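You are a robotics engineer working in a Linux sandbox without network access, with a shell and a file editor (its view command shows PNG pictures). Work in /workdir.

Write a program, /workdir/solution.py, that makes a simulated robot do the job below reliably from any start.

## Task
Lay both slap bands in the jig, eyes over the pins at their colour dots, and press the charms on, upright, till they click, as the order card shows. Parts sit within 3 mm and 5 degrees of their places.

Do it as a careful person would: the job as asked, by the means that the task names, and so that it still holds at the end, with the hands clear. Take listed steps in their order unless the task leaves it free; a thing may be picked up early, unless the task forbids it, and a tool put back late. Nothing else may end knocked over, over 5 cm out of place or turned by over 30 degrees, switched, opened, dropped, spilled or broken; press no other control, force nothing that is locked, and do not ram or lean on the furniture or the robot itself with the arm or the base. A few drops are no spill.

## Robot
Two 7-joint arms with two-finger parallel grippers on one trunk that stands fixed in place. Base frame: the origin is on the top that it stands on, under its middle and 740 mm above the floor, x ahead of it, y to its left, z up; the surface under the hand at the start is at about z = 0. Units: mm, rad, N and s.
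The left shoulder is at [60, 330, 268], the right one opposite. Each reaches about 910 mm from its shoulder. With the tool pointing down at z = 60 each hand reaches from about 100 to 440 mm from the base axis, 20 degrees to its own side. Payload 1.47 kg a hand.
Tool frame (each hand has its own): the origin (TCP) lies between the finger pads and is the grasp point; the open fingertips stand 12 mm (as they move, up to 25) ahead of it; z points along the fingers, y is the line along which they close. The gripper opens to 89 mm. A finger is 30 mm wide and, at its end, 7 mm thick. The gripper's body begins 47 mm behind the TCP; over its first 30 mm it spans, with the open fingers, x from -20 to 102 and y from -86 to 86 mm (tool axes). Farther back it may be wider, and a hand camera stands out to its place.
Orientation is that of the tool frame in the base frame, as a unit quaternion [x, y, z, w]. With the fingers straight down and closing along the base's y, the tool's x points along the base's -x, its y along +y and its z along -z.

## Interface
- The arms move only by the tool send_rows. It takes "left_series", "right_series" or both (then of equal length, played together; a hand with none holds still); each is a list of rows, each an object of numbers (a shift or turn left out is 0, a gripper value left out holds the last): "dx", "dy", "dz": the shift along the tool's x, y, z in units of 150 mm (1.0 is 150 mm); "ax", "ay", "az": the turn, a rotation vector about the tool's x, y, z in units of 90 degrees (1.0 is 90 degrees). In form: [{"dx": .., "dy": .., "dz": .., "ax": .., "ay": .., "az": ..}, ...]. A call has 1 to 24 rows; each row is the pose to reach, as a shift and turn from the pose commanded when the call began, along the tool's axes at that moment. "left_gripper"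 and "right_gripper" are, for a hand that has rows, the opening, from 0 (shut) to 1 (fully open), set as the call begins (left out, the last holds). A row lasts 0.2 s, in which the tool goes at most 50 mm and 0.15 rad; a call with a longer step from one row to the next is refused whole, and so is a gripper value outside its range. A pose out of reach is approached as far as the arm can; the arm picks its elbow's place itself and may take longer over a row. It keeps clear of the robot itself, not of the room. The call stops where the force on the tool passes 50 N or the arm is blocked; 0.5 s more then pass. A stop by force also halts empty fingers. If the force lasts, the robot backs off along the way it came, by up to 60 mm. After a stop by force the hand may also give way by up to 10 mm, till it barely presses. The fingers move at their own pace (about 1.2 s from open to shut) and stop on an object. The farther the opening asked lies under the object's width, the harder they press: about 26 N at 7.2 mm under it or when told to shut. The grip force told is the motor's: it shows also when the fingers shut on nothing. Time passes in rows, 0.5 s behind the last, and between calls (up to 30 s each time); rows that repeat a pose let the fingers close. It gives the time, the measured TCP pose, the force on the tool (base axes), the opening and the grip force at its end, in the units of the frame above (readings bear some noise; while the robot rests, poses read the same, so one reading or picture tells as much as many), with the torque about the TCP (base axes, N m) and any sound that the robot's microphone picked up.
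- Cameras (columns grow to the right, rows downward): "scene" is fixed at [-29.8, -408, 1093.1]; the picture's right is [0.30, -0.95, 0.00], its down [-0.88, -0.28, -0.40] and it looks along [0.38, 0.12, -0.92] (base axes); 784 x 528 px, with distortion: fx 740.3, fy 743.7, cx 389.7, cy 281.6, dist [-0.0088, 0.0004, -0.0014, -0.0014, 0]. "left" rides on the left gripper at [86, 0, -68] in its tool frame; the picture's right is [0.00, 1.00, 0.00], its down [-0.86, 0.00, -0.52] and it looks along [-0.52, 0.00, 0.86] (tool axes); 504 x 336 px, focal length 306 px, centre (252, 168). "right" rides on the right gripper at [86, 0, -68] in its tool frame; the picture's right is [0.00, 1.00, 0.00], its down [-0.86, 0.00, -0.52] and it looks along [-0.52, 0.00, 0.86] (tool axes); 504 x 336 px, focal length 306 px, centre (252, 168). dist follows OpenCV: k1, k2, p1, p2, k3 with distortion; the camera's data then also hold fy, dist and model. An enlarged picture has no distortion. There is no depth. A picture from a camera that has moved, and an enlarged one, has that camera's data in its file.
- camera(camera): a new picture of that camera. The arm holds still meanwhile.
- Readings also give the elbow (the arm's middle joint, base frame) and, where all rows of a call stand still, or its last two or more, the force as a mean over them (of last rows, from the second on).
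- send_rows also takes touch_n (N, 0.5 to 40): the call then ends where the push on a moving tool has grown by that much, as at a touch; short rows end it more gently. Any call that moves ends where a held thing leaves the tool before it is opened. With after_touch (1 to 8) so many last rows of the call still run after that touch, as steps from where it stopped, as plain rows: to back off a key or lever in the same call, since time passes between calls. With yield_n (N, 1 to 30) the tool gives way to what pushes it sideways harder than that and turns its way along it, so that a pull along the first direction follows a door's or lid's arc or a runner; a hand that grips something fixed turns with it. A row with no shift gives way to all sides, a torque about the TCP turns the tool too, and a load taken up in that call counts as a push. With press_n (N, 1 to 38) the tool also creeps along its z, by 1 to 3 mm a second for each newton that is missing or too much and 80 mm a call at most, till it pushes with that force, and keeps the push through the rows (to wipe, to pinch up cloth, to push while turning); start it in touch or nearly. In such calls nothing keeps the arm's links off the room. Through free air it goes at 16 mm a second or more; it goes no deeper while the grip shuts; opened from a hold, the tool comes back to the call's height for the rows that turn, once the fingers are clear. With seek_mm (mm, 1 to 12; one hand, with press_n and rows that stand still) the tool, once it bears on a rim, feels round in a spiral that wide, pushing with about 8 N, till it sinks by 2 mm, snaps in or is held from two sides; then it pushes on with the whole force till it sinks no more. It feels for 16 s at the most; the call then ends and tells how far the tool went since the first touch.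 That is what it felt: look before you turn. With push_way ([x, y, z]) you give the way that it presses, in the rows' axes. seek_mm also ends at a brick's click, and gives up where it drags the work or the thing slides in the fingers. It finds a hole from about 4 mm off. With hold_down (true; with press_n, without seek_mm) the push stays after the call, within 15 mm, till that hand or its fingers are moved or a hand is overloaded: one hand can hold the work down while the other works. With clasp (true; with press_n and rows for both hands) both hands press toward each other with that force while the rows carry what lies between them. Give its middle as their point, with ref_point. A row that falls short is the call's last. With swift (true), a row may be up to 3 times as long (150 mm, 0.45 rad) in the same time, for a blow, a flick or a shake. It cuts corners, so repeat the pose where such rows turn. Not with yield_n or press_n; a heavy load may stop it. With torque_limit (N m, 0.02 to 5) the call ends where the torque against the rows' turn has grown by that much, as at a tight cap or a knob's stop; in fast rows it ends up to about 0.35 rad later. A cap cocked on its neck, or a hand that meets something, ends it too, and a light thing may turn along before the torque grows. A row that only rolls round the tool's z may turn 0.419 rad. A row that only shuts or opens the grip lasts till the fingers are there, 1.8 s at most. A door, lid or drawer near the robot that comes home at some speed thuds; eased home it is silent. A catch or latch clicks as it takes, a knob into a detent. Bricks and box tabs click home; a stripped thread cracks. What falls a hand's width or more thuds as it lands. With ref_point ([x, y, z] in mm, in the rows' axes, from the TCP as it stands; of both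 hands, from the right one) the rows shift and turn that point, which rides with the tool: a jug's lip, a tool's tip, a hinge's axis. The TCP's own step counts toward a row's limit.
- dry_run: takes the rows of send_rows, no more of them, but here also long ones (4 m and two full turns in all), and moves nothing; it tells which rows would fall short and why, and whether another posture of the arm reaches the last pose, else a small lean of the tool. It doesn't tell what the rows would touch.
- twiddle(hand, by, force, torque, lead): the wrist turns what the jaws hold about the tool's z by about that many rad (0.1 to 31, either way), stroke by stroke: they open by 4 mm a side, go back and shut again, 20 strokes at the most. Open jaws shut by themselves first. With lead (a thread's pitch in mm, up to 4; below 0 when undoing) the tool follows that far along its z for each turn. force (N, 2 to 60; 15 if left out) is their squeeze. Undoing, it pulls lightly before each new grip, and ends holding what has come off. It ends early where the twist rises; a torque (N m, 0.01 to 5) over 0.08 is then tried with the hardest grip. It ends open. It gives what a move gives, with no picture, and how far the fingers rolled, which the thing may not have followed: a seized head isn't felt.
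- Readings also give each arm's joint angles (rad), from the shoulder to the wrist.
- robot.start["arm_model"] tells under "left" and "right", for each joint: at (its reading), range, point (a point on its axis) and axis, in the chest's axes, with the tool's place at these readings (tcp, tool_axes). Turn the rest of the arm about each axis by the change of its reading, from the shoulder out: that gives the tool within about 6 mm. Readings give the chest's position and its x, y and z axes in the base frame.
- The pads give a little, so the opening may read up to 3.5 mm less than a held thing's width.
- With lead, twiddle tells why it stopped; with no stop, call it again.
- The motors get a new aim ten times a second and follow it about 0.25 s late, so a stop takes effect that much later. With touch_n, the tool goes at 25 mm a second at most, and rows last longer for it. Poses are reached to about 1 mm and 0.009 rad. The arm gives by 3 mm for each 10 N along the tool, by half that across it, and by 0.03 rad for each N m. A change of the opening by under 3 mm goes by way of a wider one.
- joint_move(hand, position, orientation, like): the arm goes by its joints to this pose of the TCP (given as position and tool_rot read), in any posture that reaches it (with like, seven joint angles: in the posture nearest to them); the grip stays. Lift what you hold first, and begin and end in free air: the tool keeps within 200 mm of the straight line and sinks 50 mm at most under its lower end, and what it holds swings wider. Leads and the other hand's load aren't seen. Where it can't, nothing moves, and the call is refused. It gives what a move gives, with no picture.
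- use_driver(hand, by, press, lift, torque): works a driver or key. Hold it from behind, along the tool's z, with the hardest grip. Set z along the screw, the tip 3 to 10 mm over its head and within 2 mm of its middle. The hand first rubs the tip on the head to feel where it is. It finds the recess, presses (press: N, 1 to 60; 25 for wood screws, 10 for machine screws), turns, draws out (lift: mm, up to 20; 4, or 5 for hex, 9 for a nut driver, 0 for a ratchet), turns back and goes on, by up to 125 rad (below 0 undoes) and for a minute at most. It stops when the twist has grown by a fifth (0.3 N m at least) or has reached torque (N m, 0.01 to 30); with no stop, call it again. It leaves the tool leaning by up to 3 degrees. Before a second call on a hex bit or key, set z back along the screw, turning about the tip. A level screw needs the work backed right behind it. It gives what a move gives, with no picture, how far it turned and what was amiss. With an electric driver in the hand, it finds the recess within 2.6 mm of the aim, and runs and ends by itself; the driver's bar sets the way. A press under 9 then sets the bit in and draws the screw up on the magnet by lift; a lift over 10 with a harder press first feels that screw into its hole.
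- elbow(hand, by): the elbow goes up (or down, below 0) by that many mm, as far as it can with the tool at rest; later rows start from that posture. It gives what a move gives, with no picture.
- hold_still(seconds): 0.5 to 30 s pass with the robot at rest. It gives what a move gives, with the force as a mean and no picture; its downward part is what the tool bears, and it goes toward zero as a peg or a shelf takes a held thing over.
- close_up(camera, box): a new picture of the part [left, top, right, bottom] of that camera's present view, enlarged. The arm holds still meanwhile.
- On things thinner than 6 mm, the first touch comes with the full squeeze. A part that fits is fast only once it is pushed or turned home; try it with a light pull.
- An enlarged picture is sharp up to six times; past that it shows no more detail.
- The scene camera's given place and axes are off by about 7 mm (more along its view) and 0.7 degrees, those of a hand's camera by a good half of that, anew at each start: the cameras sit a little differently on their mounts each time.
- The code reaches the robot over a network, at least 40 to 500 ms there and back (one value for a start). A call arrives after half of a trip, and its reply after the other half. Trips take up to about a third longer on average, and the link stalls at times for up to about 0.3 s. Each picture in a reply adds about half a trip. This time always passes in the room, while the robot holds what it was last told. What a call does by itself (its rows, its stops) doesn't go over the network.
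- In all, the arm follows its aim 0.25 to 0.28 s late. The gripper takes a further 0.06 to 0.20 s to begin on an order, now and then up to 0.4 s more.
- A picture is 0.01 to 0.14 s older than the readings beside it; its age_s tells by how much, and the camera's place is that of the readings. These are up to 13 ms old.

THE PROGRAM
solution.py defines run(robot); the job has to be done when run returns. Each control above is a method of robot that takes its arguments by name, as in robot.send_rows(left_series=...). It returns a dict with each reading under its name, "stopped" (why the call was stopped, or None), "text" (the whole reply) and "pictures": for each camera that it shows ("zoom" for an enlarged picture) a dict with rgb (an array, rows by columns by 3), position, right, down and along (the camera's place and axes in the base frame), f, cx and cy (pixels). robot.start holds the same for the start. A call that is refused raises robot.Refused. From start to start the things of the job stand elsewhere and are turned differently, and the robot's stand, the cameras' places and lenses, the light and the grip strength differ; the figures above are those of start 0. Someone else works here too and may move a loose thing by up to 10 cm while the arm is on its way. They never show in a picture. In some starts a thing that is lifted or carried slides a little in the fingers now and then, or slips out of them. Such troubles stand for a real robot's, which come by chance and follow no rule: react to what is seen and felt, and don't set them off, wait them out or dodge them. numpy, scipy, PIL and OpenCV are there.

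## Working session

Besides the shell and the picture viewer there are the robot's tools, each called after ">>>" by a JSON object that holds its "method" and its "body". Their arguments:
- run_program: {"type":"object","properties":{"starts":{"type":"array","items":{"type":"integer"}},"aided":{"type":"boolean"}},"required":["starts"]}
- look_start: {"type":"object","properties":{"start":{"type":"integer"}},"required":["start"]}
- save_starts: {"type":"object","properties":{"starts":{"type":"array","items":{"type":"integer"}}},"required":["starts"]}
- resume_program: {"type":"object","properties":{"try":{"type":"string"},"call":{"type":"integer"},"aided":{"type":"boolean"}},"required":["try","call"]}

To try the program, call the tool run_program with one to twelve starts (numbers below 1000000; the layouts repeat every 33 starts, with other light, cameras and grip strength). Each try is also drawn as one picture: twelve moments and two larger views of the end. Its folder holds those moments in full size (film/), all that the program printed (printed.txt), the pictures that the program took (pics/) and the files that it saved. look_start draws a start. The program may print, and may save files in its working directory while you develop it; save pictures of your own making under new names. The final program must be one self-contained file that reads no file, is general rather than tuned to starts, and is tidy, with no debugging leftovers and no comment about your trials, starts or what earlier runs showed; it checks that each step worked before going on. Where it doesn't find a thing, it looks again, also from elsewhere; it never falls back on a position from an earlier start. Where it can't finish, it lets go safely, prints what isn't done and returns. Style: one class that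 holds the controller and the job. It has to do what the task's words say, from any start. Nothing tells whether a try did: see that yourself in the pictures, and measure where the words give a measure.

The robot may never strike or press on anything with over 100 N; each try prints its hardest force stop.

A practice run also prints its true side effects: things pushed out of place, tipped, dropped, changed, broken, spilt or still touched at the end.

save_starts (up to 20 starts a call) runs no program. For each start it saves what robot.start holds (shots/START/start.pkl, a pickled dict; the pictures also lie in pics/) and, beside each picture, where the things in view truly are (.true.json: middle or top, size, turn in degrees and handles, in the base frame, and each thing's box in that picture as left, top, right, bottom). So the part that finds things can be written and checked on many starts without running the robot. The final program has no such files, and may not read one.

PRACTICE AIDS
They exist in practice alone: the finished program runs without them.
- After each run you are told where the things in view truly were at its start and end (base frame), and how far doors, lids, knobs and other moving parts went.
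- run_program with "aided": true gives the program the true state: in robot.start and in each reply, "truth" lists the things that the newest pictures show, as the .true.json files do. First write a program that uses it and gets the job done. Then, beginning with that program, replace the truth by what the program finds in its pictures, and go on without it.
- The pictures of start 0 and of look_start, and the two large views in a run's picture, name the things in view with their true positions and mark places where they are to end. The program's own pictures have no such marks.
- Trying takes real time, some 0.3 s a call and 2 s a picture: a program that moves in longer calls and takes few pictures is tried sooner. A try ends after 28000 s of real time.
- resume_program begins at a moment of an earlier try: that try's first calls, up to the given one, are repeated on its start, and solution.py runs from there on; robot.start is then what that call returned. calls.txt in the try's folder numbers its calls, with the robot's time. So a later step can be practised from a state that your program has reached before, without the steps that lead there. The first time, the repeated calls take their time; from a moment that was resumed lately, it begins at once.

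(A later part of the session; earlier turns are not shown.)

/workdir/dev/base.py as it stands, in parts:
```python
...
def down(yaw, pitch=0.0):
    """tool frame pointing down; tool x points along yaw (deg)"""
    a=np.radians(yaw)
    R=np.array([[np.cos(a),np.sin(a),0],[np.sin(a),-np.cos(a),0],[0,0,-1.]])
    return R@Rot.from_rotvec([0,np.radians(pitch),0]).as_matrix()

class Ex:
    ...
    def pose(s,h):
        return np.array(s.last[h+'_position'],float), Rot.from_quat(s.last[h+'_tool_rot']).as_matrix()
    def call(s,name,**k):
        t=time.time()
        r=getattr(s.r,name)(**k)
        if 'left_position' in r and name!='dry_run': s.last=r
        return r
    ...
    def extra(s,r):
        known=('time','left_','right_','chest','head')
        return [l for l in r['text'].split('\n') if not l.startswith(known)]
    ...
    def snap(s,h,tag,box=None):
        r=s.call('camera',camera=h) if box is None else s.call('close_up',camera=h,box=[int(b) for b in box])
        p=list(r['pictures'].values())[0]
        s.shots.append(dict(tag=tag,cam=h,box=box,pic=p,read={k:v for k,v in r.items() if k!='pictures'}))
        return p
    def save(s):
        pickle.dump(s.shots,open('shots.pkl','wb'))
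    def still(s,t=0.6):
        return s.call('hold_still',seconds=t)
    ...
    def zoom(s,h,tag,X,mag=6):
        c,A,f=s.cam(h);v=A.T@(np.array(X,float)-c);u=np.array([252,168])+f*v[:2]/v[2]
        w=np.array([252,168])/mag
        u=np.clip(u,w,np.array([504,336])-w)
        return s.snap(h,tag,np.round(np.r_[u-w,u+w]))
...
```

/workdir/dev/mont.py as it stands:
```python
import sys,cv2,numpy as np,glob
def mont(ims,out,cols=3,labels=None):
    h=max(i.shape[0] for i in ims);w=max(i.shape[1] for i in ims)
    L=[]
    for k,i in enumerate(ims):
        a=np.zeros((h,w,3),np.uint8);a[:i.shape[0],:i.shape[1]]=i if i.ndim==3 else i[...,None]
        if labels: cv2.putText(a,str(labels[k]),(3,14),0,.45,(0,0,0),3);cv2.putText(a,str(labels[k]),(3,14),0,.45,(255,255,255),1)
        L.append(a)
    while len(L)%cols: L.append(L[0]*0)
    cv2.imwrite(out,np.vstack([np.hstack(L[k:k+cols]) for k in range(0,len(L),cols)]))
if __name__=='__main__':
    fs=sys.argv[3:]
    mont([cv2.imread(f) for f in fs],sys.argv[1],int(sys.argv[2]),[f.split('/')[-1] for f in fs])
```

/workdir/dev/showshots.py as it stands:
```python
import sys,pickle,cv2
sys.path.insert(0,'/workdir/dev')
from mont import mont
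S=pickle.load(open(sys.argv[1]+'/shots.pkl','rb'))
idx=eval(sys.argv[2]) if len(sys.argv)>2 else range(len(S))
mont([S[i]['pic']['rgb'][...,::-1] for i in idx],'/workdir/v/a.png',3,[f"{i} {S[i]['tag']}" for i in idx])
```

View /workdir/v/a.png

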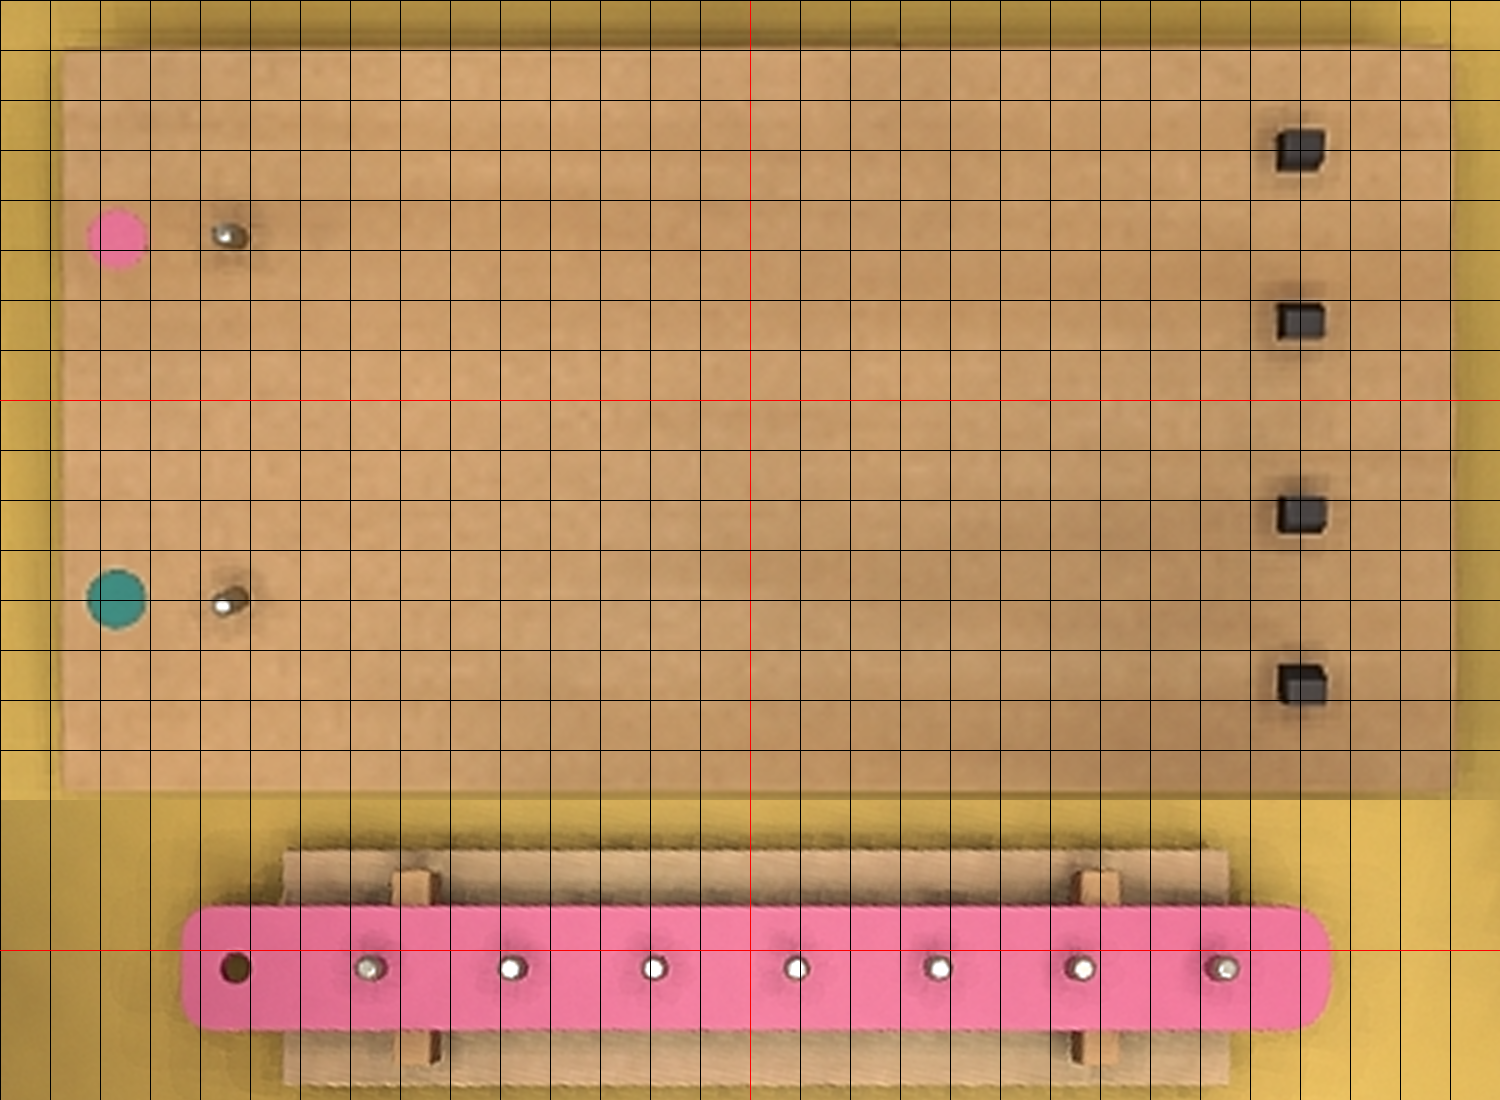

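```bash
cd /workdir; cat > dev/geo.py <<'E'
import pickle,numpy as np,cv2,sys
from types import SimpleNamespace as NS
from scipy.spatial.transform import Rotation as Rot
from scipy.optimize import least_squares
from scipy.ndimage import gaussian_filter1d
sys.path.insert(0,'/workdir/dev')
from mont import mont
def frame(p):
    T=np.eye(4);T[:3,:3]=Rot.from_rotvec(p[3:]).as_matrix();T[:3,3]=p[:3];return T
def mk(p):
    T=np.eye(4);A=np.array([p['right'],p['down'],p['along']]).T;u,_,v=np.linalg.svd(A);T[:3,:3]=u@v;T[:3,3]=p['position']
    return NS(rgb=p['rgb'],img=p['rgb'].astype(np.float32),T=T,f=p['f'],c=np.array([p['cx'],p['cy']]))
def proj(v,M,X,off=.5):
    q=X@M[:3,:3].T+M[:3,3];return q[:,:2]/q[:,2:]*v.f+v.c-off
def circ(x,y,z,r,n=48):
    a=np.arange(n)*2*np.pi/n;return np.c_[x+r*np.cos(a),y+r*np.sin(a),np.full(n,z)]
def box(x,y,z,a,b,h):
    return np.array([[x+i*a/2,y+j*b/2,z+k*h] for i in(-1,1) for j in(-1,1) for k in(0,1)],float)
def samples(v,M,V,sp=2):
    u=proj(v,M,V);idx=cv2.convexHull(u.astype(np.float32),returnPoints=False)[:,0];nx=np.roll(idx,-1)
    d=u[nx]-u[idx];L=np.linalg.norm(d,axis=1);cum=np.r_[0,np.cumsum(L)];s=np.arange(0,cum[-1],sp)
    k=np.searchsorted(cum,s,'right')-1;t=(s-cum[k])/L[k];n=np.c_[d[:,1],-d[:,0]][k]/L[k,None]
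    return idx[k],nx[k],t,n
def edges(v,u,n,rng):
    s=np.arange(-rng-2,rng+2.01,.5);m=(u[:,None]+n[:,None]*s[None,:,None]).astype(np.float32)
    P=cv2.remap(v.img,m[...,0],m[...,1],cv2.INTER_LINEAR)
    g=np.linalg.norm(gaussian_filter1d(P,1.5,axis=1,order=1),axis=2)*2
    k=4+np.argmax(g[:,4:-4],1);i=np.arange(len(k));a,b,c=g[i,k-1],g[i,k],g[i,k+1]
    d=s[k]+.25*(a-c)/np.minimum(a-2*b+c,-1e-6)
    ok=(b>6)&(b>=a)&(b>=c)&(m.min((1,2))>1)&(m[...,0].max(1)<502)&(m[...,1].max(1)<334)
    return u+n*d[:,None],ok
def jig(g):
    L=[circ(g[0],s*g[1],0,g[2]) for s in(1,-1)]+[box(g[3],s*y,0,g[6],g[7],g[8]) for s in(1,-1) for y in g[4:6]]
    return L+[box(0,0,-20,g[9],g[10],20)]
def band(g):
    L,W,r1,r2,ex,er,th=g
    def rr(z):
        o=[]
        for cx,cy,r,a0 in[(L/2-r2,W/2-r2,r2,0),(-L/2+r1,W/2-r1,r1,90),(-L/2+r1,r1-W/2,r1,180),(L/2-r2,r2-W/2,r2,270)]:
            a=np.radians(a0+np.arange(0,91,15));o.append(np.c_[cx+r*np.cos(a),cy+r*np.sin(a),a*0+z])
        return np.vstack(o)
    return [np.vstack([rr(-.2),rr(-th)]),circ(ex,0,-th/2,er)]
if __name__=='__main__':
  S=pickle.load(open('runs/006_start9/shots.pkl','rb'));S5=pickle.load(open('runs/005_start9/shots.pkl','rb'))
  VJ=[mk(s['pic']) for s in S[:15]+S5[:8]];VB=[mk(s['pic']) for s in S[27:]+S5[10:13]]
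  g0=np.array([-128,36,6,110,19,53.5,9,6.5,5,280,150.]);b0=np.array([230,25,6,9,-104,3.1,3])
  x=np.r_[np.zeros(6),303,-150,20,0,0,-np.pi/2,214,166,19,0,0,np.radians(-87),g0,b0,.5]
  def parts(x): return [(VJ,frame(x[6:12]),jig(x[18:29])),(VB,frame(x[12:18]),band(x[29:36]))]
  for it,rng in enumerate([8,8,6,6,5,4,4,3,3,2,2,2]):
    obs=[]
    for a,(Vs,T,Ls) in enumerate(parts(x)):
        for b,v in enumerate(Vs):
            if it<4 and v.f>400: continue
            M=np.linalg.inv(v.T@frame(x[:6]))@T
            for c,V in enumerate(Ls):
                if (V@M[2,:3]+M[2,3]).min()<20: continue
                i,j,t,n=samples(v,M,V,2 if len(V)!=8 or c<6 else 12)
                u=proj(v,M,V[i]*(1-t[:,None])+V[j]*t[:,None],x[-1]) if False else None
                P=V[i]+(V[j]-V[i])*t[:,None];u=proj(v,M,P,x[-1])
                q,ok=edges(v,u,n,rng*(1.5 if v.f>400 else 1))
                if ok.any(): obs.append((a,b,c,i[ok],j[ok],t[ok],n[ok],q[ok]))
    def res(x,split=False):
        p=parts(x);F=frame(x[:6]);o=[]
        for a,b,c,i,j,t,n,q in obs:
            v=p[a][0][b];V=p[a][2][c];M=np.linalg.inv(v.T@F)@p[a][1]
            r=((proj(v,M,V[i]+(V[j]-V[i])*t[:,None],x[-1])-q)*n).sum(1)
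            o.append(r*(305.6/v.f)**.5*(.3 if (a,c)==(0,6) else 1))
        if split: return o
        return np.r_[np.concatenate(o),(x[18:36]-np.r_[g0,b0])*(.01 if it>3 else 30)]
    x=least_squares(res,x,loss='cauchy',f_scale=rng/8,x_scale='jac',max_nfev=8).x
    print(it,np.median(np.abs(res(x))))
  np.set_printoptions(precision=3,suppress=True)
  print('mount',x[:3],np.degrees(x[3:6]));print('jig',x[6:9],np.degrees(x[9:12]));print('band',x[12:15],np.degrees(x[15:18]));print(x[18:29],x[29:36],x[-1])
  r=res(x,True)
  for a in (0,1):
    for b in range(len([VJ,VB][a])):
        q=[rr for o,rr in zip(obs,r) if o[:2]==(a,b)]
        if q: print(a,b,int([VJ,VB][a][b].f),np.round([np.median(np.abs(z)) for z in q],2))
  pickle.dump(x,open('dev/geo9.pkl','wb'))
E
time python3 dev/geo.py
```

```text
0 1.9100590883165398
1 0.3098964446998637
2 0.16516805553658287
3 0.14015043729597304
4 0.29010755573804775
5 0.15050974207696277
6 0.15034150194072213
7 0.14478029058119474
8 0.1439842310905048
9 0.12408036874514768
10 0.12053445935049033
11 0.12167483220311928
mount [ 0.409  0.693 -0.248] [-0.352  0.048  0.207]
jig [ 301.51  -150.346   20.751] [ -0.15    0.005 -90.102]
band [212.549 165.074  19.312] [ -0.188   0.091 -87.215]
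[-127.867   36.022    5.901  107.68    19.209   52.796    7.732    7.219
    4.691  278.145  148.19 ] [ 230.047   24.804    6.122    8.444 -104.117    3.099    0.275] 0.5595769713793307
0 0 305 [0.14 0.06 0.14 0.17 0.14 0.22 0.25]
0 1 1222 [0.1  0.05 0.13]
0 2 762 [0.15 0.2  0.27 0.99 0.05]
0 3 305 [0.19 0.34 0.14 0.19 0.23 0.39 0.07]
0 4 1222 [0.36 0.2 ]
0 5 766 [0.25 0.26 0.43 0.69 0.11]
0 6 305 [0.18 0.18 0.16 0.17 0.06]
0 8 760 [0.1  0.18 0.18 0.1  0.11]
0 9 305 [0.18 0.23 0.17 0.25 0.06]
0 11 760 [0.2  0.31 0.18 0.09 0.12]
0 12 305 [0.1  0.06 0.14 0.07 0.04]
0 14 762 [0.12 0.1  0.16 0.13 0.09]
0 15 305 [0.6  0.27 0.2 ]
0 17 916 [0.95 0.27]
0 18 305 [0.2  0.13 0.2 ]
0 19 1833 [0.14]
0 21 305 [0.27 0.11 0.19 0.16]
0 22 1833 [0.04]
1 0 305 [0.16]
1 1 1222 [0.08]
1 2 1222 [0.1]
1 3 305 [0.11 0.16]
1 4 1222 [0.06 0.1 ]
1 5 1222 [0.08]
1 6 305 [0.13 0.1 ]
1 7 1222 [0.13 0.13]
1 8 1222 [0.15]
1 9 305 [0.27 0.13]
1 10 1833 [0.07]
1 11 1833 [0.05 0.14]
real	0m43.979s
user	0m47.628s
sys	0m1.073s
```

```bash
cd /workdir; cat >> dev/base.py <<'E'
    cmd=None
    def mv(s,h,p,yaw=None,R=None,grip=None,step=45,hold=0,quiet=False,**k):
        if s.cmd is None: s.cmd={x:s.pose(x) for x in ('left','right')}
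        p0,R0=s.cmd[h];p=np.array(p,float)
        if R is None: R=R0 if yaw is None else down(yaw)
        b=np.array([60,330 if h=='left' else -330])
        az=lambda q:np.arctan2(q[1]-b[1],q[0]-b[0]);wr=lambda a:(a+np.pi)%(2*np.pi)-np.pi
        ys=lambda R:np.arctan2(R[1,1],R[0,1])+np.pi/2
        r0,r1=wr(ys(R0)-az(p0)),wr(ys(R)-az(p));dy=r1-r0+az(p)-az(p0)
        Z=lambda a:Rot.from_rotvec([0,0,a]).as_matrix()
        w=Rot.from_matrix((Z(dy)@R0).T@R).as_rotvec()
        n=int(max(1,np.ceil(np.linalg.norm(p-p0)/step),np.ceil((abs(dy)+np.linalg.norm(w))/.145)))
        rows=[]
        for i in range(1,n+1):
            t=i/n;Ri=Z(dy*t)@R0@Rot.from_rotvec(w*t).as_matrix()
            rows.append((p0+(p-p0)*t,Ri))
        rows+=[rows[-1]]*hold
        while rows:
            p0,R0=s.cmd[h];part,rows=rows[:20],rows[20:]
            a={h+'_series':[dict(zip(['dx','dy','dz','ax','ay','az'],map(float,np.r_[R0.T@(q-p0)/150,Rot.from_matrix(R0.T@Q).as_rotvec()/(np.pi/2)]))) for q,Q in part]}
            if grip is not None: a[h+'_gripper']=grip/89
            r=s.call('send_rows',**a,**k);s.cmd[h]=part[-1]
            if r['stopped'] or 'press_n' in k: s.cmd[h]=s.pose(h);break
        if not quiet: s.show(h,'mv '+str(np.round(p,1)))
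        return r
    def show(s,h,tag=''):
        r=s.last
        print(tag,'->',r[h+'_position'],r[h+'_tool_rot'],'F',r[h+'_wrist_force'],'w',r[h+'_width'],r[h+'_gripper_force'],'t',r['time'],r['stopped'] or '',[x for x in s.extra(r) if 'allow a turn' not in x and not x.startswith('stopped')])
E
cat dev/base.py > solution.py; cat >> solution.py <<'E'

def run(robot):
    e=Ex(robot); T=time.time(); h='left'
    e.mv(h,[212.5,165.1,80],92.8,grip=42)
    for i in range(6): e.call('dry_run',left_series=[{}]) if 0 else None; e.call('send_rows',left_series=[{}]) if i>3 else e.snap(h,'over',[0,0,504,336]); e.show(h)
    e.mv(h,[212.5,165.1,41.9],step=15,hold=1)
    e.mv(h,[212.5,165.1,41.9],grip=0)
    e.snap(h,'gripped',[0,0,504,336])
    e.mv(h,[212.5,165.1,90],step=25)
    e.snap(h,'lifted',[0,0,504,336])
    e.mv(h,[337.5,-150.4,75],89.9,hold=2)
    e.snap(h,'above',[0,0,504,336]);e.snap('scene','scene',[230,170,440,310])
    e.mv(h,[337.5,-150.4,57],step=10)
    e.mv(h,[337.5,-150.4,43],step=3,touch_n=3)
    e.snap(h,'down',[0,0,504,336])
    e.mv(h,e.cmd[h][0],grip=36)
    e.mv(h,[337.5,-150.4,120])
    e.mv(h,[337.5,-80,120],hold=2)
    e.snap(h,'laid',[0,0,504,336]);e.zoom(h,'eye',[337.5,-46,24])
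    print('real',time.time()-T,e.last['time'])
    # charm M
    e.mv(h,[355.5,206,80],50,grip=36,hold=2)
    e.zoom(h,'M',[355.5,206,17.3],4)
    e.mv(h,[355.5,206,35.5],step=20)
    e.mv(h,[355.5,206,35.5],grip=0)
    e.snap(h,'gripM',[0,0,504,336]);e.zoom(h,'M',[355.5,206,17.3],4)
    e.mv(h,[355.5,206,90])
    e.mv(h,[337.5,-102.4,90],89.9,hold=2)
    e.snap(h,'overstud',[0,0,504,336]);e.zoom(h,'M',[337.5,-102.4,72],4);e.zoom(h,'stud',[337.5,-102.4,28],4)
    e.mv(h,[337.5,-102.4,60],step=15,hold=1)
    for z in np.arange(59,48,-1.):
        e.mv(h,[337.5,-102.4,z])
    e.snap(h,'pressed',[0,0,504,336])
    e.save()
    print('real',time.time()-T,e.last['time'])
E
```

```text
(no output)
```

>>> {"method": "run_program", "body": {"starts": [9], "aided": true}}

```text
start 9: the program ran to its end; ended at 45 s after 48 calls; force stops 0; side effects: ws pink3 is still touched; picture: runs/007_start9/film.png
truly, at the start (base frame, mm): band jig middle [303.0, -150.0, 14.0], turned -90.0 degrees; slap band middle [214.0, 166.0, 18.0], turned -87.0 degrees; slap band middle [225.0, -472.0, 18.0], turned -93.0 degrees; heart charm middle [310.0, -581.0, 5.0], turned 81.0 degrees; letter m charm middle [535.0, 252.0, 5.0], turned 144.0 degrees; letter a charm middle [469.0, -535.0, 12.0], turned -1.0 degrees; letter m charm middle [357.0, 207.0, 12.0], turned -130.0 degrees; letter a charm middle [297.0, -496.0, 5.0], turned -110.0 degrees; letter n charm middle [485.0, -62.0, 5.0], turned -70.0 degrees; heart charm middle [492.0, -415.0, 12.0], turned 66.0 degrees; star charm middle [310.0, 141.0, 12.0], turned -87.0 degrees; letter b charm middle [447.0, -600.0, 9.0], turned 40.0 degrees; letter r charm middle [520.0, 77.0, 5.0], turned 46.0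 degrees; letter a charm middle [421.0, -471.0, 12.0], turned -57.0 degrees; letter v charm middle [303.0, 208.0, 12.0], turned -64.0 degrees; letter o charm middle [412.0, -420.0, 12.0], turned -35.0 degrees
truly, at the end (base frame, mm): band jig middle [303.0, -150.0, 14.0], turned -90.0 degrees; slap band middle [338.0, -149.0, 22.0], turned -90.0 degrees; slap band middle [225.0, -472.0, 18.0], turned -93.0 degrees; heart charm middle [310.0, -581.0, 5.0], turned 81.0 degrees; letter m charm middle [535.0, 252.0, 5.0], turned 144.0 degrees; letter a charm middle [469.0, -535.0, 12.0], turned -1.0 degrees; letter m charm middle [338.0, -101.0, 28.0], turned -91.0 degrees; letter a charm middle [297.0, -496.0, 5.0], turned -110.0 degrees; letter n charm middle [485.0, -62.0, 5.0], turned -70.0 degrees; heart charm middle [492.0, -415.0, 12.0], turned 66.0 degrees; star charm middle [310.0, 141.0, 12.0], turned -87.0 degrees; letter b charm middle [447.0, -600.0, 9.0], turned 40.0 degrees; letter r charm middle [520.0, 77.0, 5.0], turned 46.0 degrees; letter a charm middle [421.0, -471.0, 12.0], turned -57.0 degrees; letter v charm middle [303.0, 208.0, 12.0], turned -64.0 degrees; letter o charm middle [412.0, -420.0, 12.0], turned -35.0 degrees
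[ 337.4 -149.8   53.9] -> [337.4, -149.8, 53.9] [0.708, 0.706, 0.001, -0.001] F [-0.2, 0.5, 0.0] w 36.2 0.0 t 21.9  []
mv [ 337.5 -150.4  120. ] -> [336.6, -148.5, 119.8] [0.708, 0.706, 0.001, -0.001] F [0.3, 0.7, -0.1] w 36.2 0.1 t 23.0  []
mv [337.5 -80.  120. ] -> [337.2, -75.9, 118.6] [0.708, 0.706, 0.001, -0.001] F [-0.2, 0.6, -0.1] w 36.2 0.0 t 24.4  []
real 70.08956503868103 24.4
mv [355.5 206.   80. ] -> [356.2, 206.1, 79.4] [0.906, 0.423, -0.001, 0.0] F [0.2, -0.6, 0.0] w 36.2 0.1 t 27.2  []
mv [355.5 206.   35.5] -> [354.3, 206.3, 35.1] [0.906, 0.423, -0.001, 0.0] F [-0.5, -0.9, -0.1] w 36.2 0.1 t 28.6  []
mv [355.5 206.   35.5] -> [354.4, 206.2, 35.3] [0.906, 0.423, -0.001, 0.0] F [-0.6, -0.6, 0.4] w 20.1 28.0 t 30.1  []
mv [355.5 206.   90. ] -> [354.6, 205.3, 89.3] [0.906, 0.423, 0.0, 0.001] F [-1.2, 0.4, -0.4] w 20.1 27.7 t 31.4  []
mv [ 337.5 -102.4   90. ] -> [339.4, -102.1, 90.4] [0.707, 0.707, -0.001, 0.003] F [0.3, -0.5, -0.2] w 20.1 28.0 t 33.9  []
mv [ 337.5 -102.4   60. ] -> [338.3, -103.0, 59.7] [0.707, 0.707, -0.001, 0.001] F [0.6, 0.0, 0.5] w 20.1 28.3 t 35.7  []
mv [ 337.5 -102.4   59. ] -> [338.3, -103.0, 59.0] [0.707, 0.707, -0.001, 0.001] F [0.3, 0.2, 1.0] w 20.1 27.8 t 36.6  []
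mv [ 337.5 -102.4   58. ] -> [338.8, -103.0, 57.9] [0.707, 0.707, -0.001, 0.001] F [-0.4, -0.3, -0.6] w 20.1 27.9 t 37.4  []
mv [ 337.5 -102.4   57. ] -> [337.3, -102.1, 56.6] [0.707, 0.707, -0.001, 0.001] F [-0.3, 0.6, 0.5] w 20.1 27.8 t 38.2  []
mv [ 337.5 -102.4   56. ] -> [337.4, -102.3, 56.2] [0.707, 0.707, -0.001, 0.001] F [-0.5, 0.3, 1.3] w 20.1 27.8 t 39.1  []
mv [ 337.5 -102.4   55. ] -> [338.0, -102.7, 55.5] [0.707, 0.707, -0.001, 0.002] F [0.2, -0.4, 2.8] w 20.1 28.1 t 40.0  []
mv [ 337.5 -102.4   54. ] -> [337.7, -102.6, 54.8] [0.707, 0.707, -0.001, 0.003] F [1.4, -0.5, 2.5] w 20.1 27.6 t 40.8  []
mv [ 337.5 -102.4   53. ] -> [338.0, -103.3, 54.2] [0.707, 0.707, -0.001, 0.003] F [0.6, -2.4, 3.0] w 20.1 27.7 t 41.7  []
mv [ 337.5 -102.4   52. ] -> [338.0, -103.4, 52.8] [0.707, 0.707, -0.002, 0.003] F [2.9, -1.6, 1.4] w 20.1 28.1 t 42.5  []
mv [ 337.5 -102.4   51. ] -> [337.9, -103.4, 52.4] [0.707, 0.707, -0.002, 0.003] F [1.8, -2.4, 2.4] w 20.1 28.0 t 43.4  []
mv [ 337.5 -102.4   50. ] -> [338.3, -103.6, 51.4] [0.707, 0.707, -0.001, 0.003] F [2.9, -1.8, 3.2] w 20.1 28.2 t 44.2  ['heard: snap']
mv [ 337.5 -102.4   49. ] -> [338.4, -103.7, 51.3] [0.707, 0.707, -0.002, 0.002] F [0.2, 0.4, 6.5] w 20.1 27.7 t 45.0  []
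real 119.05589199066162 45.0
```

```bash
cd /workdir; cut -c1-260 runs/007_start9/printed.txt | head -16; python3 dev/showshots.py runs/007_start9 "range(3,18)"
```

```text
mv [212.5 165.1  80. ] -> [212.2, 165.5, 80.3] [0.69, 0.724, 0.001, -0.001] F [-0.6, 0.4, -0.4] w 42.1 0.0 t 8.2  []
 -> [212.2, 165.5, 80.3] [0.69, 0.724, 0.001, -0.001] F [-0.6, 0.4, -0.4] w 42.1 0.0 t 8.2  []
 -> [212.2, 165.5, 80.3] [0.69, 0.724, 0.001, -0.001] F [-0.6, 0.4, -0.4] w 42.1 0.0 t 8.2  []
 -> [212.2, 165.5, 80.3] [0.69, 0.724, 0.001, -0.001] F [-0.6, 0.4, -0.4] w 42.1 0.0 t 8.2  []
 -> [212.2, 165.5, 80.3] [0.69, 0.724, 0.001, -0.001] F [-0.6, 0.4, -0.4] w 42.1 0.0 t 8.2  []
 -> [212.3, 165.2, 80.5] [0.691, 0.723, 0.001, -0.002] F [-0.5, -0.8, -1.4] w 42.1 0.2 t 9.7  []
 -> [212.3, 165.2, 80.5] [0.691, 0.723, 0.001, -0.002] F [0.3, -0.5, -0.1] w 42.1 0.1 t 10.6  []
mv [212.5 165.1  41.9] -> [211.7, 164.9, 42.2] [0.691, 0.723, 0.001, -0.002] F [-0.1, -0.4, 0.2] w 42.1 0.0 t 12.0  []
mv [212.5 165.1  41.9] -> [212.9, 164.2, 43.8] [0.691, 0.723, 0.001, 0.001] F [1.2, -1.0, 3.3] w 5.3 26.0 t 13.6  []
mv [212.5 165.1  90. ] -> [214.2, 166.8, 90.7] [0.691, 0.723, 0.001, -0.001] F [-0.4, -0.7, -0.6] w 5.3 26.2 t 14.8  []
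mv [ 337.5 -150.4   75. ] -> [337.9, -148.6, 74.5] [0.708, 0.706, 0.0, 0.001] F [1.4, 0.1, -0.8] w 5.3 26.6 t 17.6  []
mv [ 337.5 -150.4   57. ] -> [335.5, -149.4, 56.6] [0.708, 0.706, -0.001, 0.001] F [0.0, 0.3, 0.9] w 5.3 26.2 t 19.0  []
mv [ 337.5 -150.4   43. ] -> [337.4, -149.8, 53.9] [0.708, 0.706, 0.001, -0.001] F [-0.8, 1.0, 0.9] w 5.3 26.7 t 20.3 stopped in row 3 (left hand): the force on the tool changed by as much as was asked; the commanded pose now lies on the row's line, as far alo
mv [ 337.4 -149.8   53.9] -> [337.4, -149.8, 53.9] [0.708, 0.706, 0.001, -0.001] F [-0.2, 0.5, 0.0] w 36.2 0.0 t 21.9  []
mv [ 337.5 -150.4  120. ] -> [336.6, -148.5, 119.8] [0.708, 0.706, 0.001, -0.001] F [0.3, 0.7, -0.1] w 36.2 0.1 t 23.0  []
mv [337.5 -80.  120. ] -> [337.2, -75.9, 118.6] [0.708, 0.706, 0.001, -0.001] F [-0.2, 0.6, -0.1] w 36.2 0.0 t 24.4  []
```

View /workdir/v/a.png

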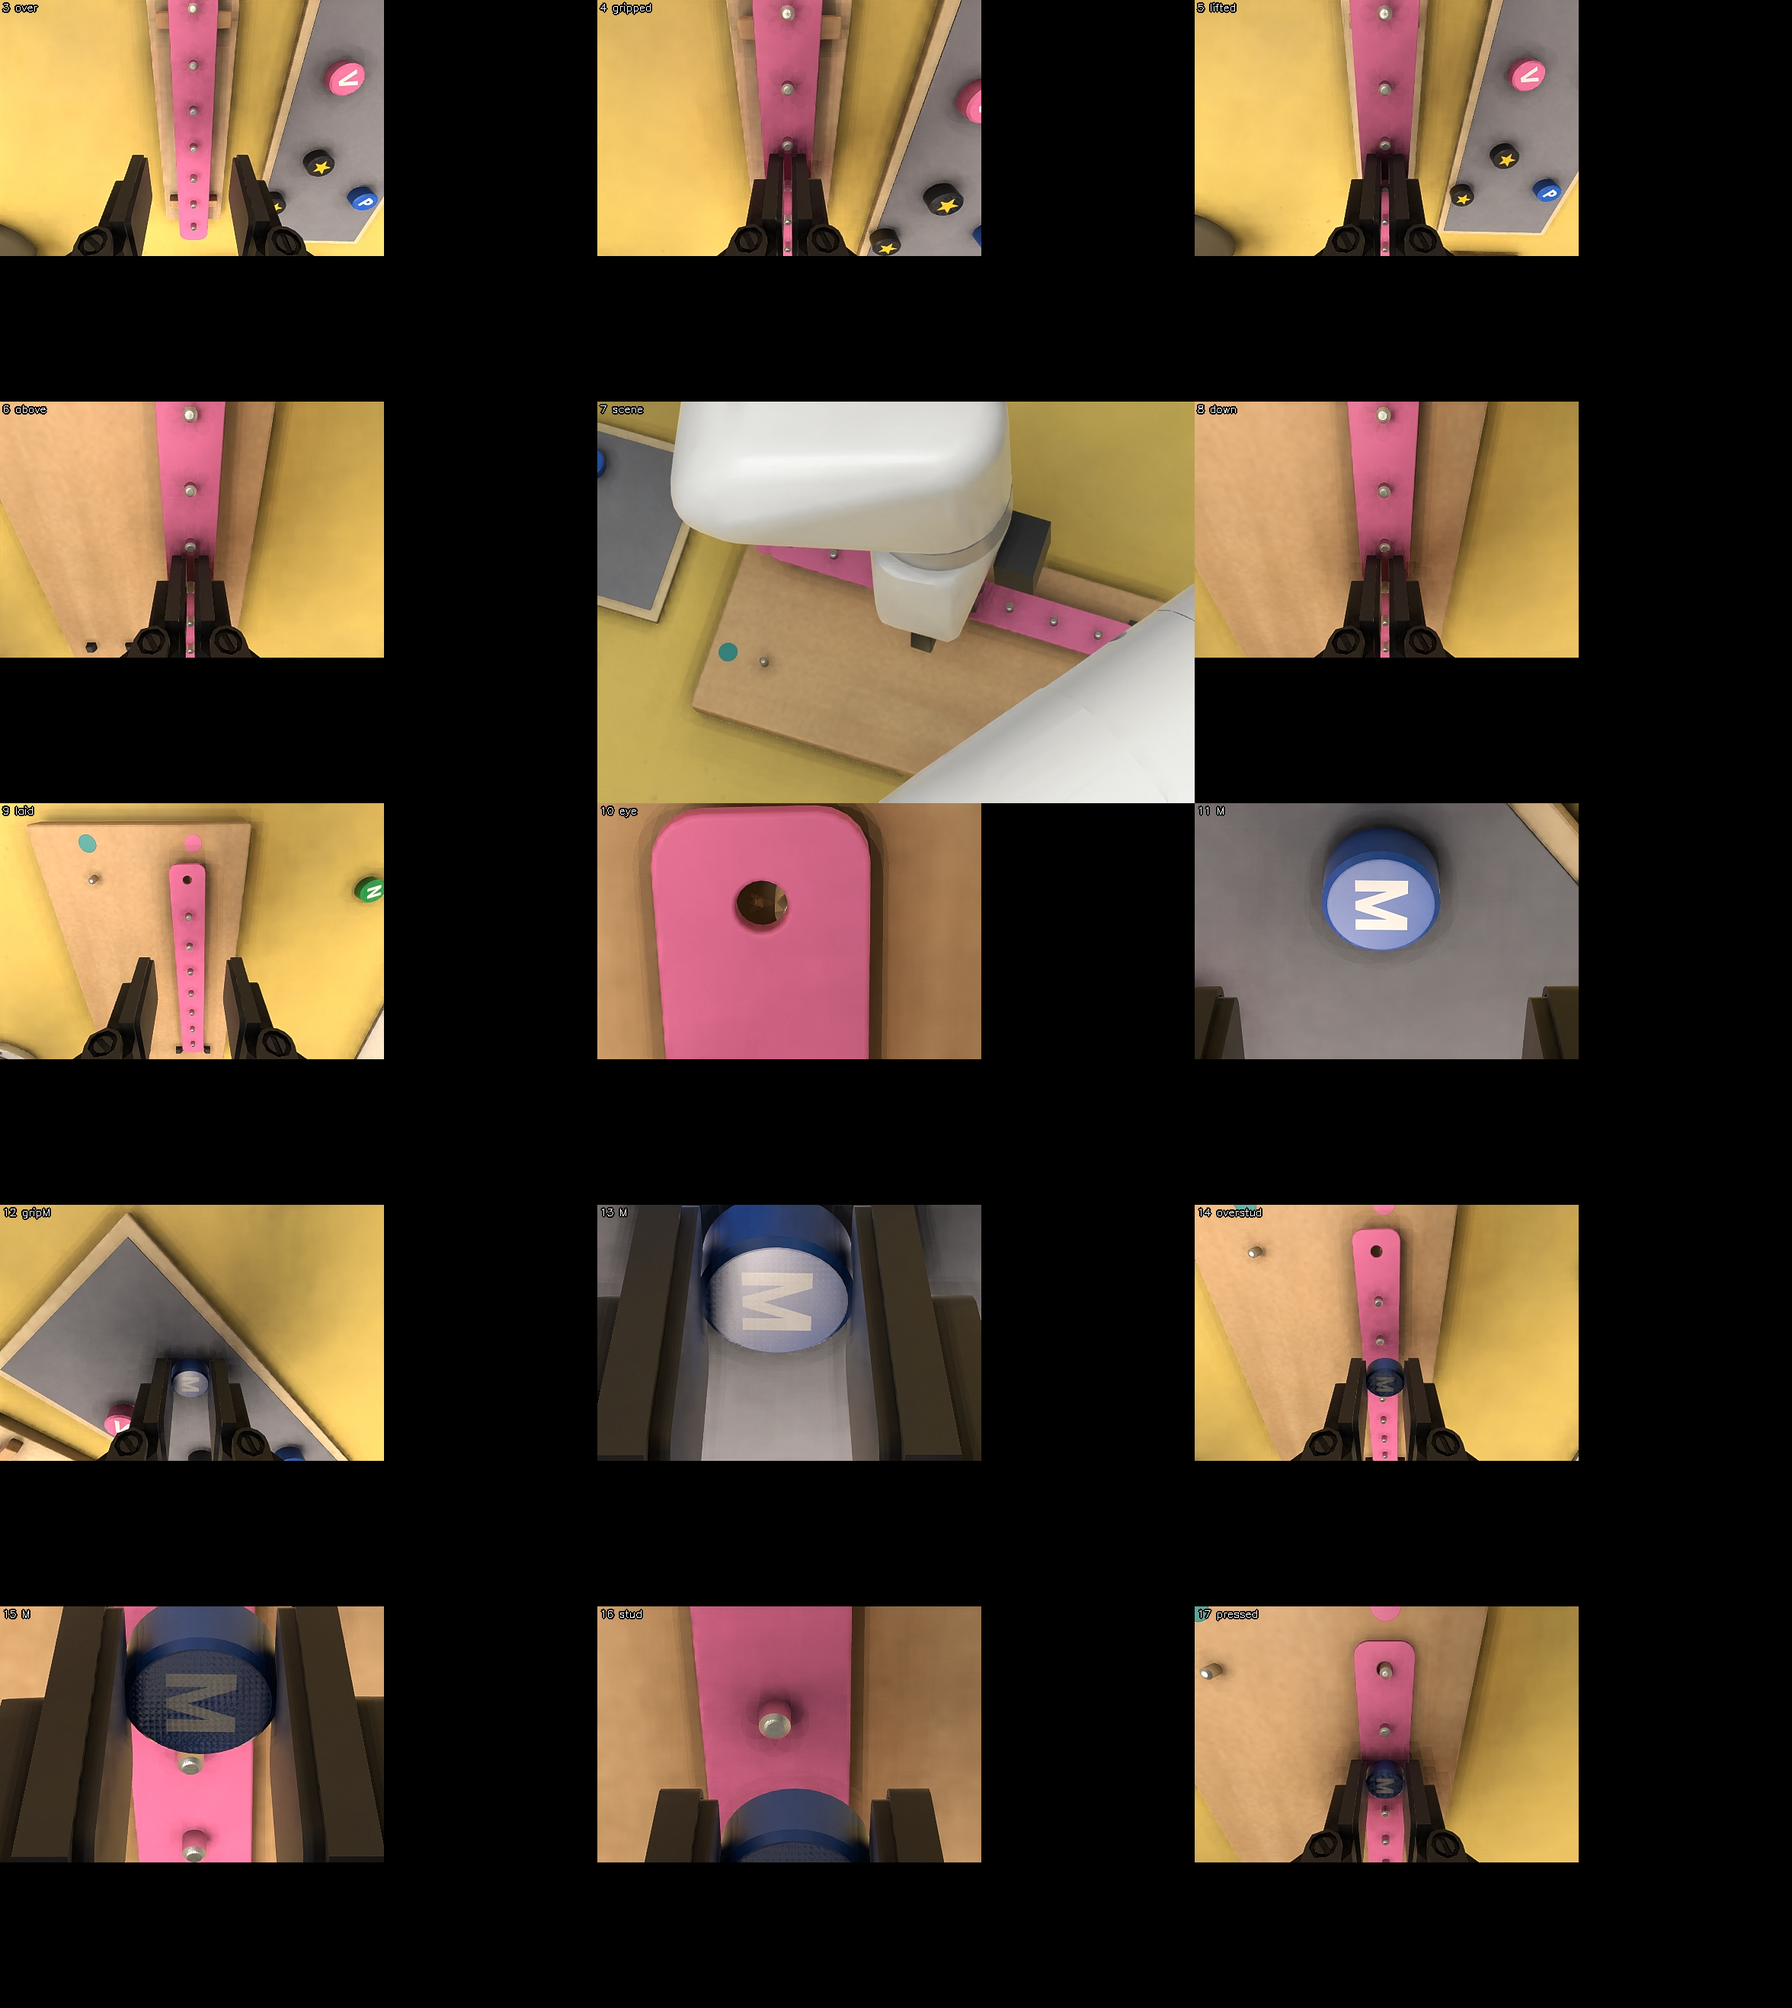

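```bash
cd /workdir; cat dev/base.py > solution.py; cat >> solution.py <<'E'

def run(robot):
    e=Ex(robot); T=time.time(); h='left'
    print('wall',time.time())
    log=[]
    def m(p,tag='',**k):
        t=e.last['time'];r=e.mv(h,p,quiet=True,**k);print(tag,np.round(p,1),'err',np.round(e.pose(h)[0]-np.array(p),1),r[h+'_joint angles'],round(r['time']-t,1))
    def st(p,s=0.5):
        r=e.still(s);print('   still err',np.round(e.pose(h)[0]-np.array(p),1))
    P=np.array([350,0,150.])
    m(P);st(P);st(P,1)
    for d in ([0,70,0],[0,0,0],[0,0,-50],[0,0,0]):
        m(P+d,'fast');st(P+d)
    for d in ([0,70,0],[0,0,0],[0,0,-50],[0,0,0]):
        m(P+d,'slow',step=12);st(P+d)
    for d in ([0,0,0],[0,0,0],[0,0,-1],[0,0,-2],[0,0,-3],[.5,0,-3],[1,0,-3],[1.5,0,-3],[1.5,.5,-3],[1.5,1,-3],[0,0,-8],[0,0,-13],[0,0,-18]):
        m(P+d,'small')
    try:
        r=e.call('send_rows',left_series=[dict(dx=.2*i,az=-.26*i) for i in (1,2,3)]);e.show(h,'roll+shift')
    except robot.Refused as x: print('refused',x)
    r=e.call('send_rows',left_series=[dict(az=-.26*i) for i in (1,2,3,4,5,6)]);e.show(h,'roll')
    print('real',time.time()-T,e.last['time'],time.time())
E
```

```text
(no output)
```

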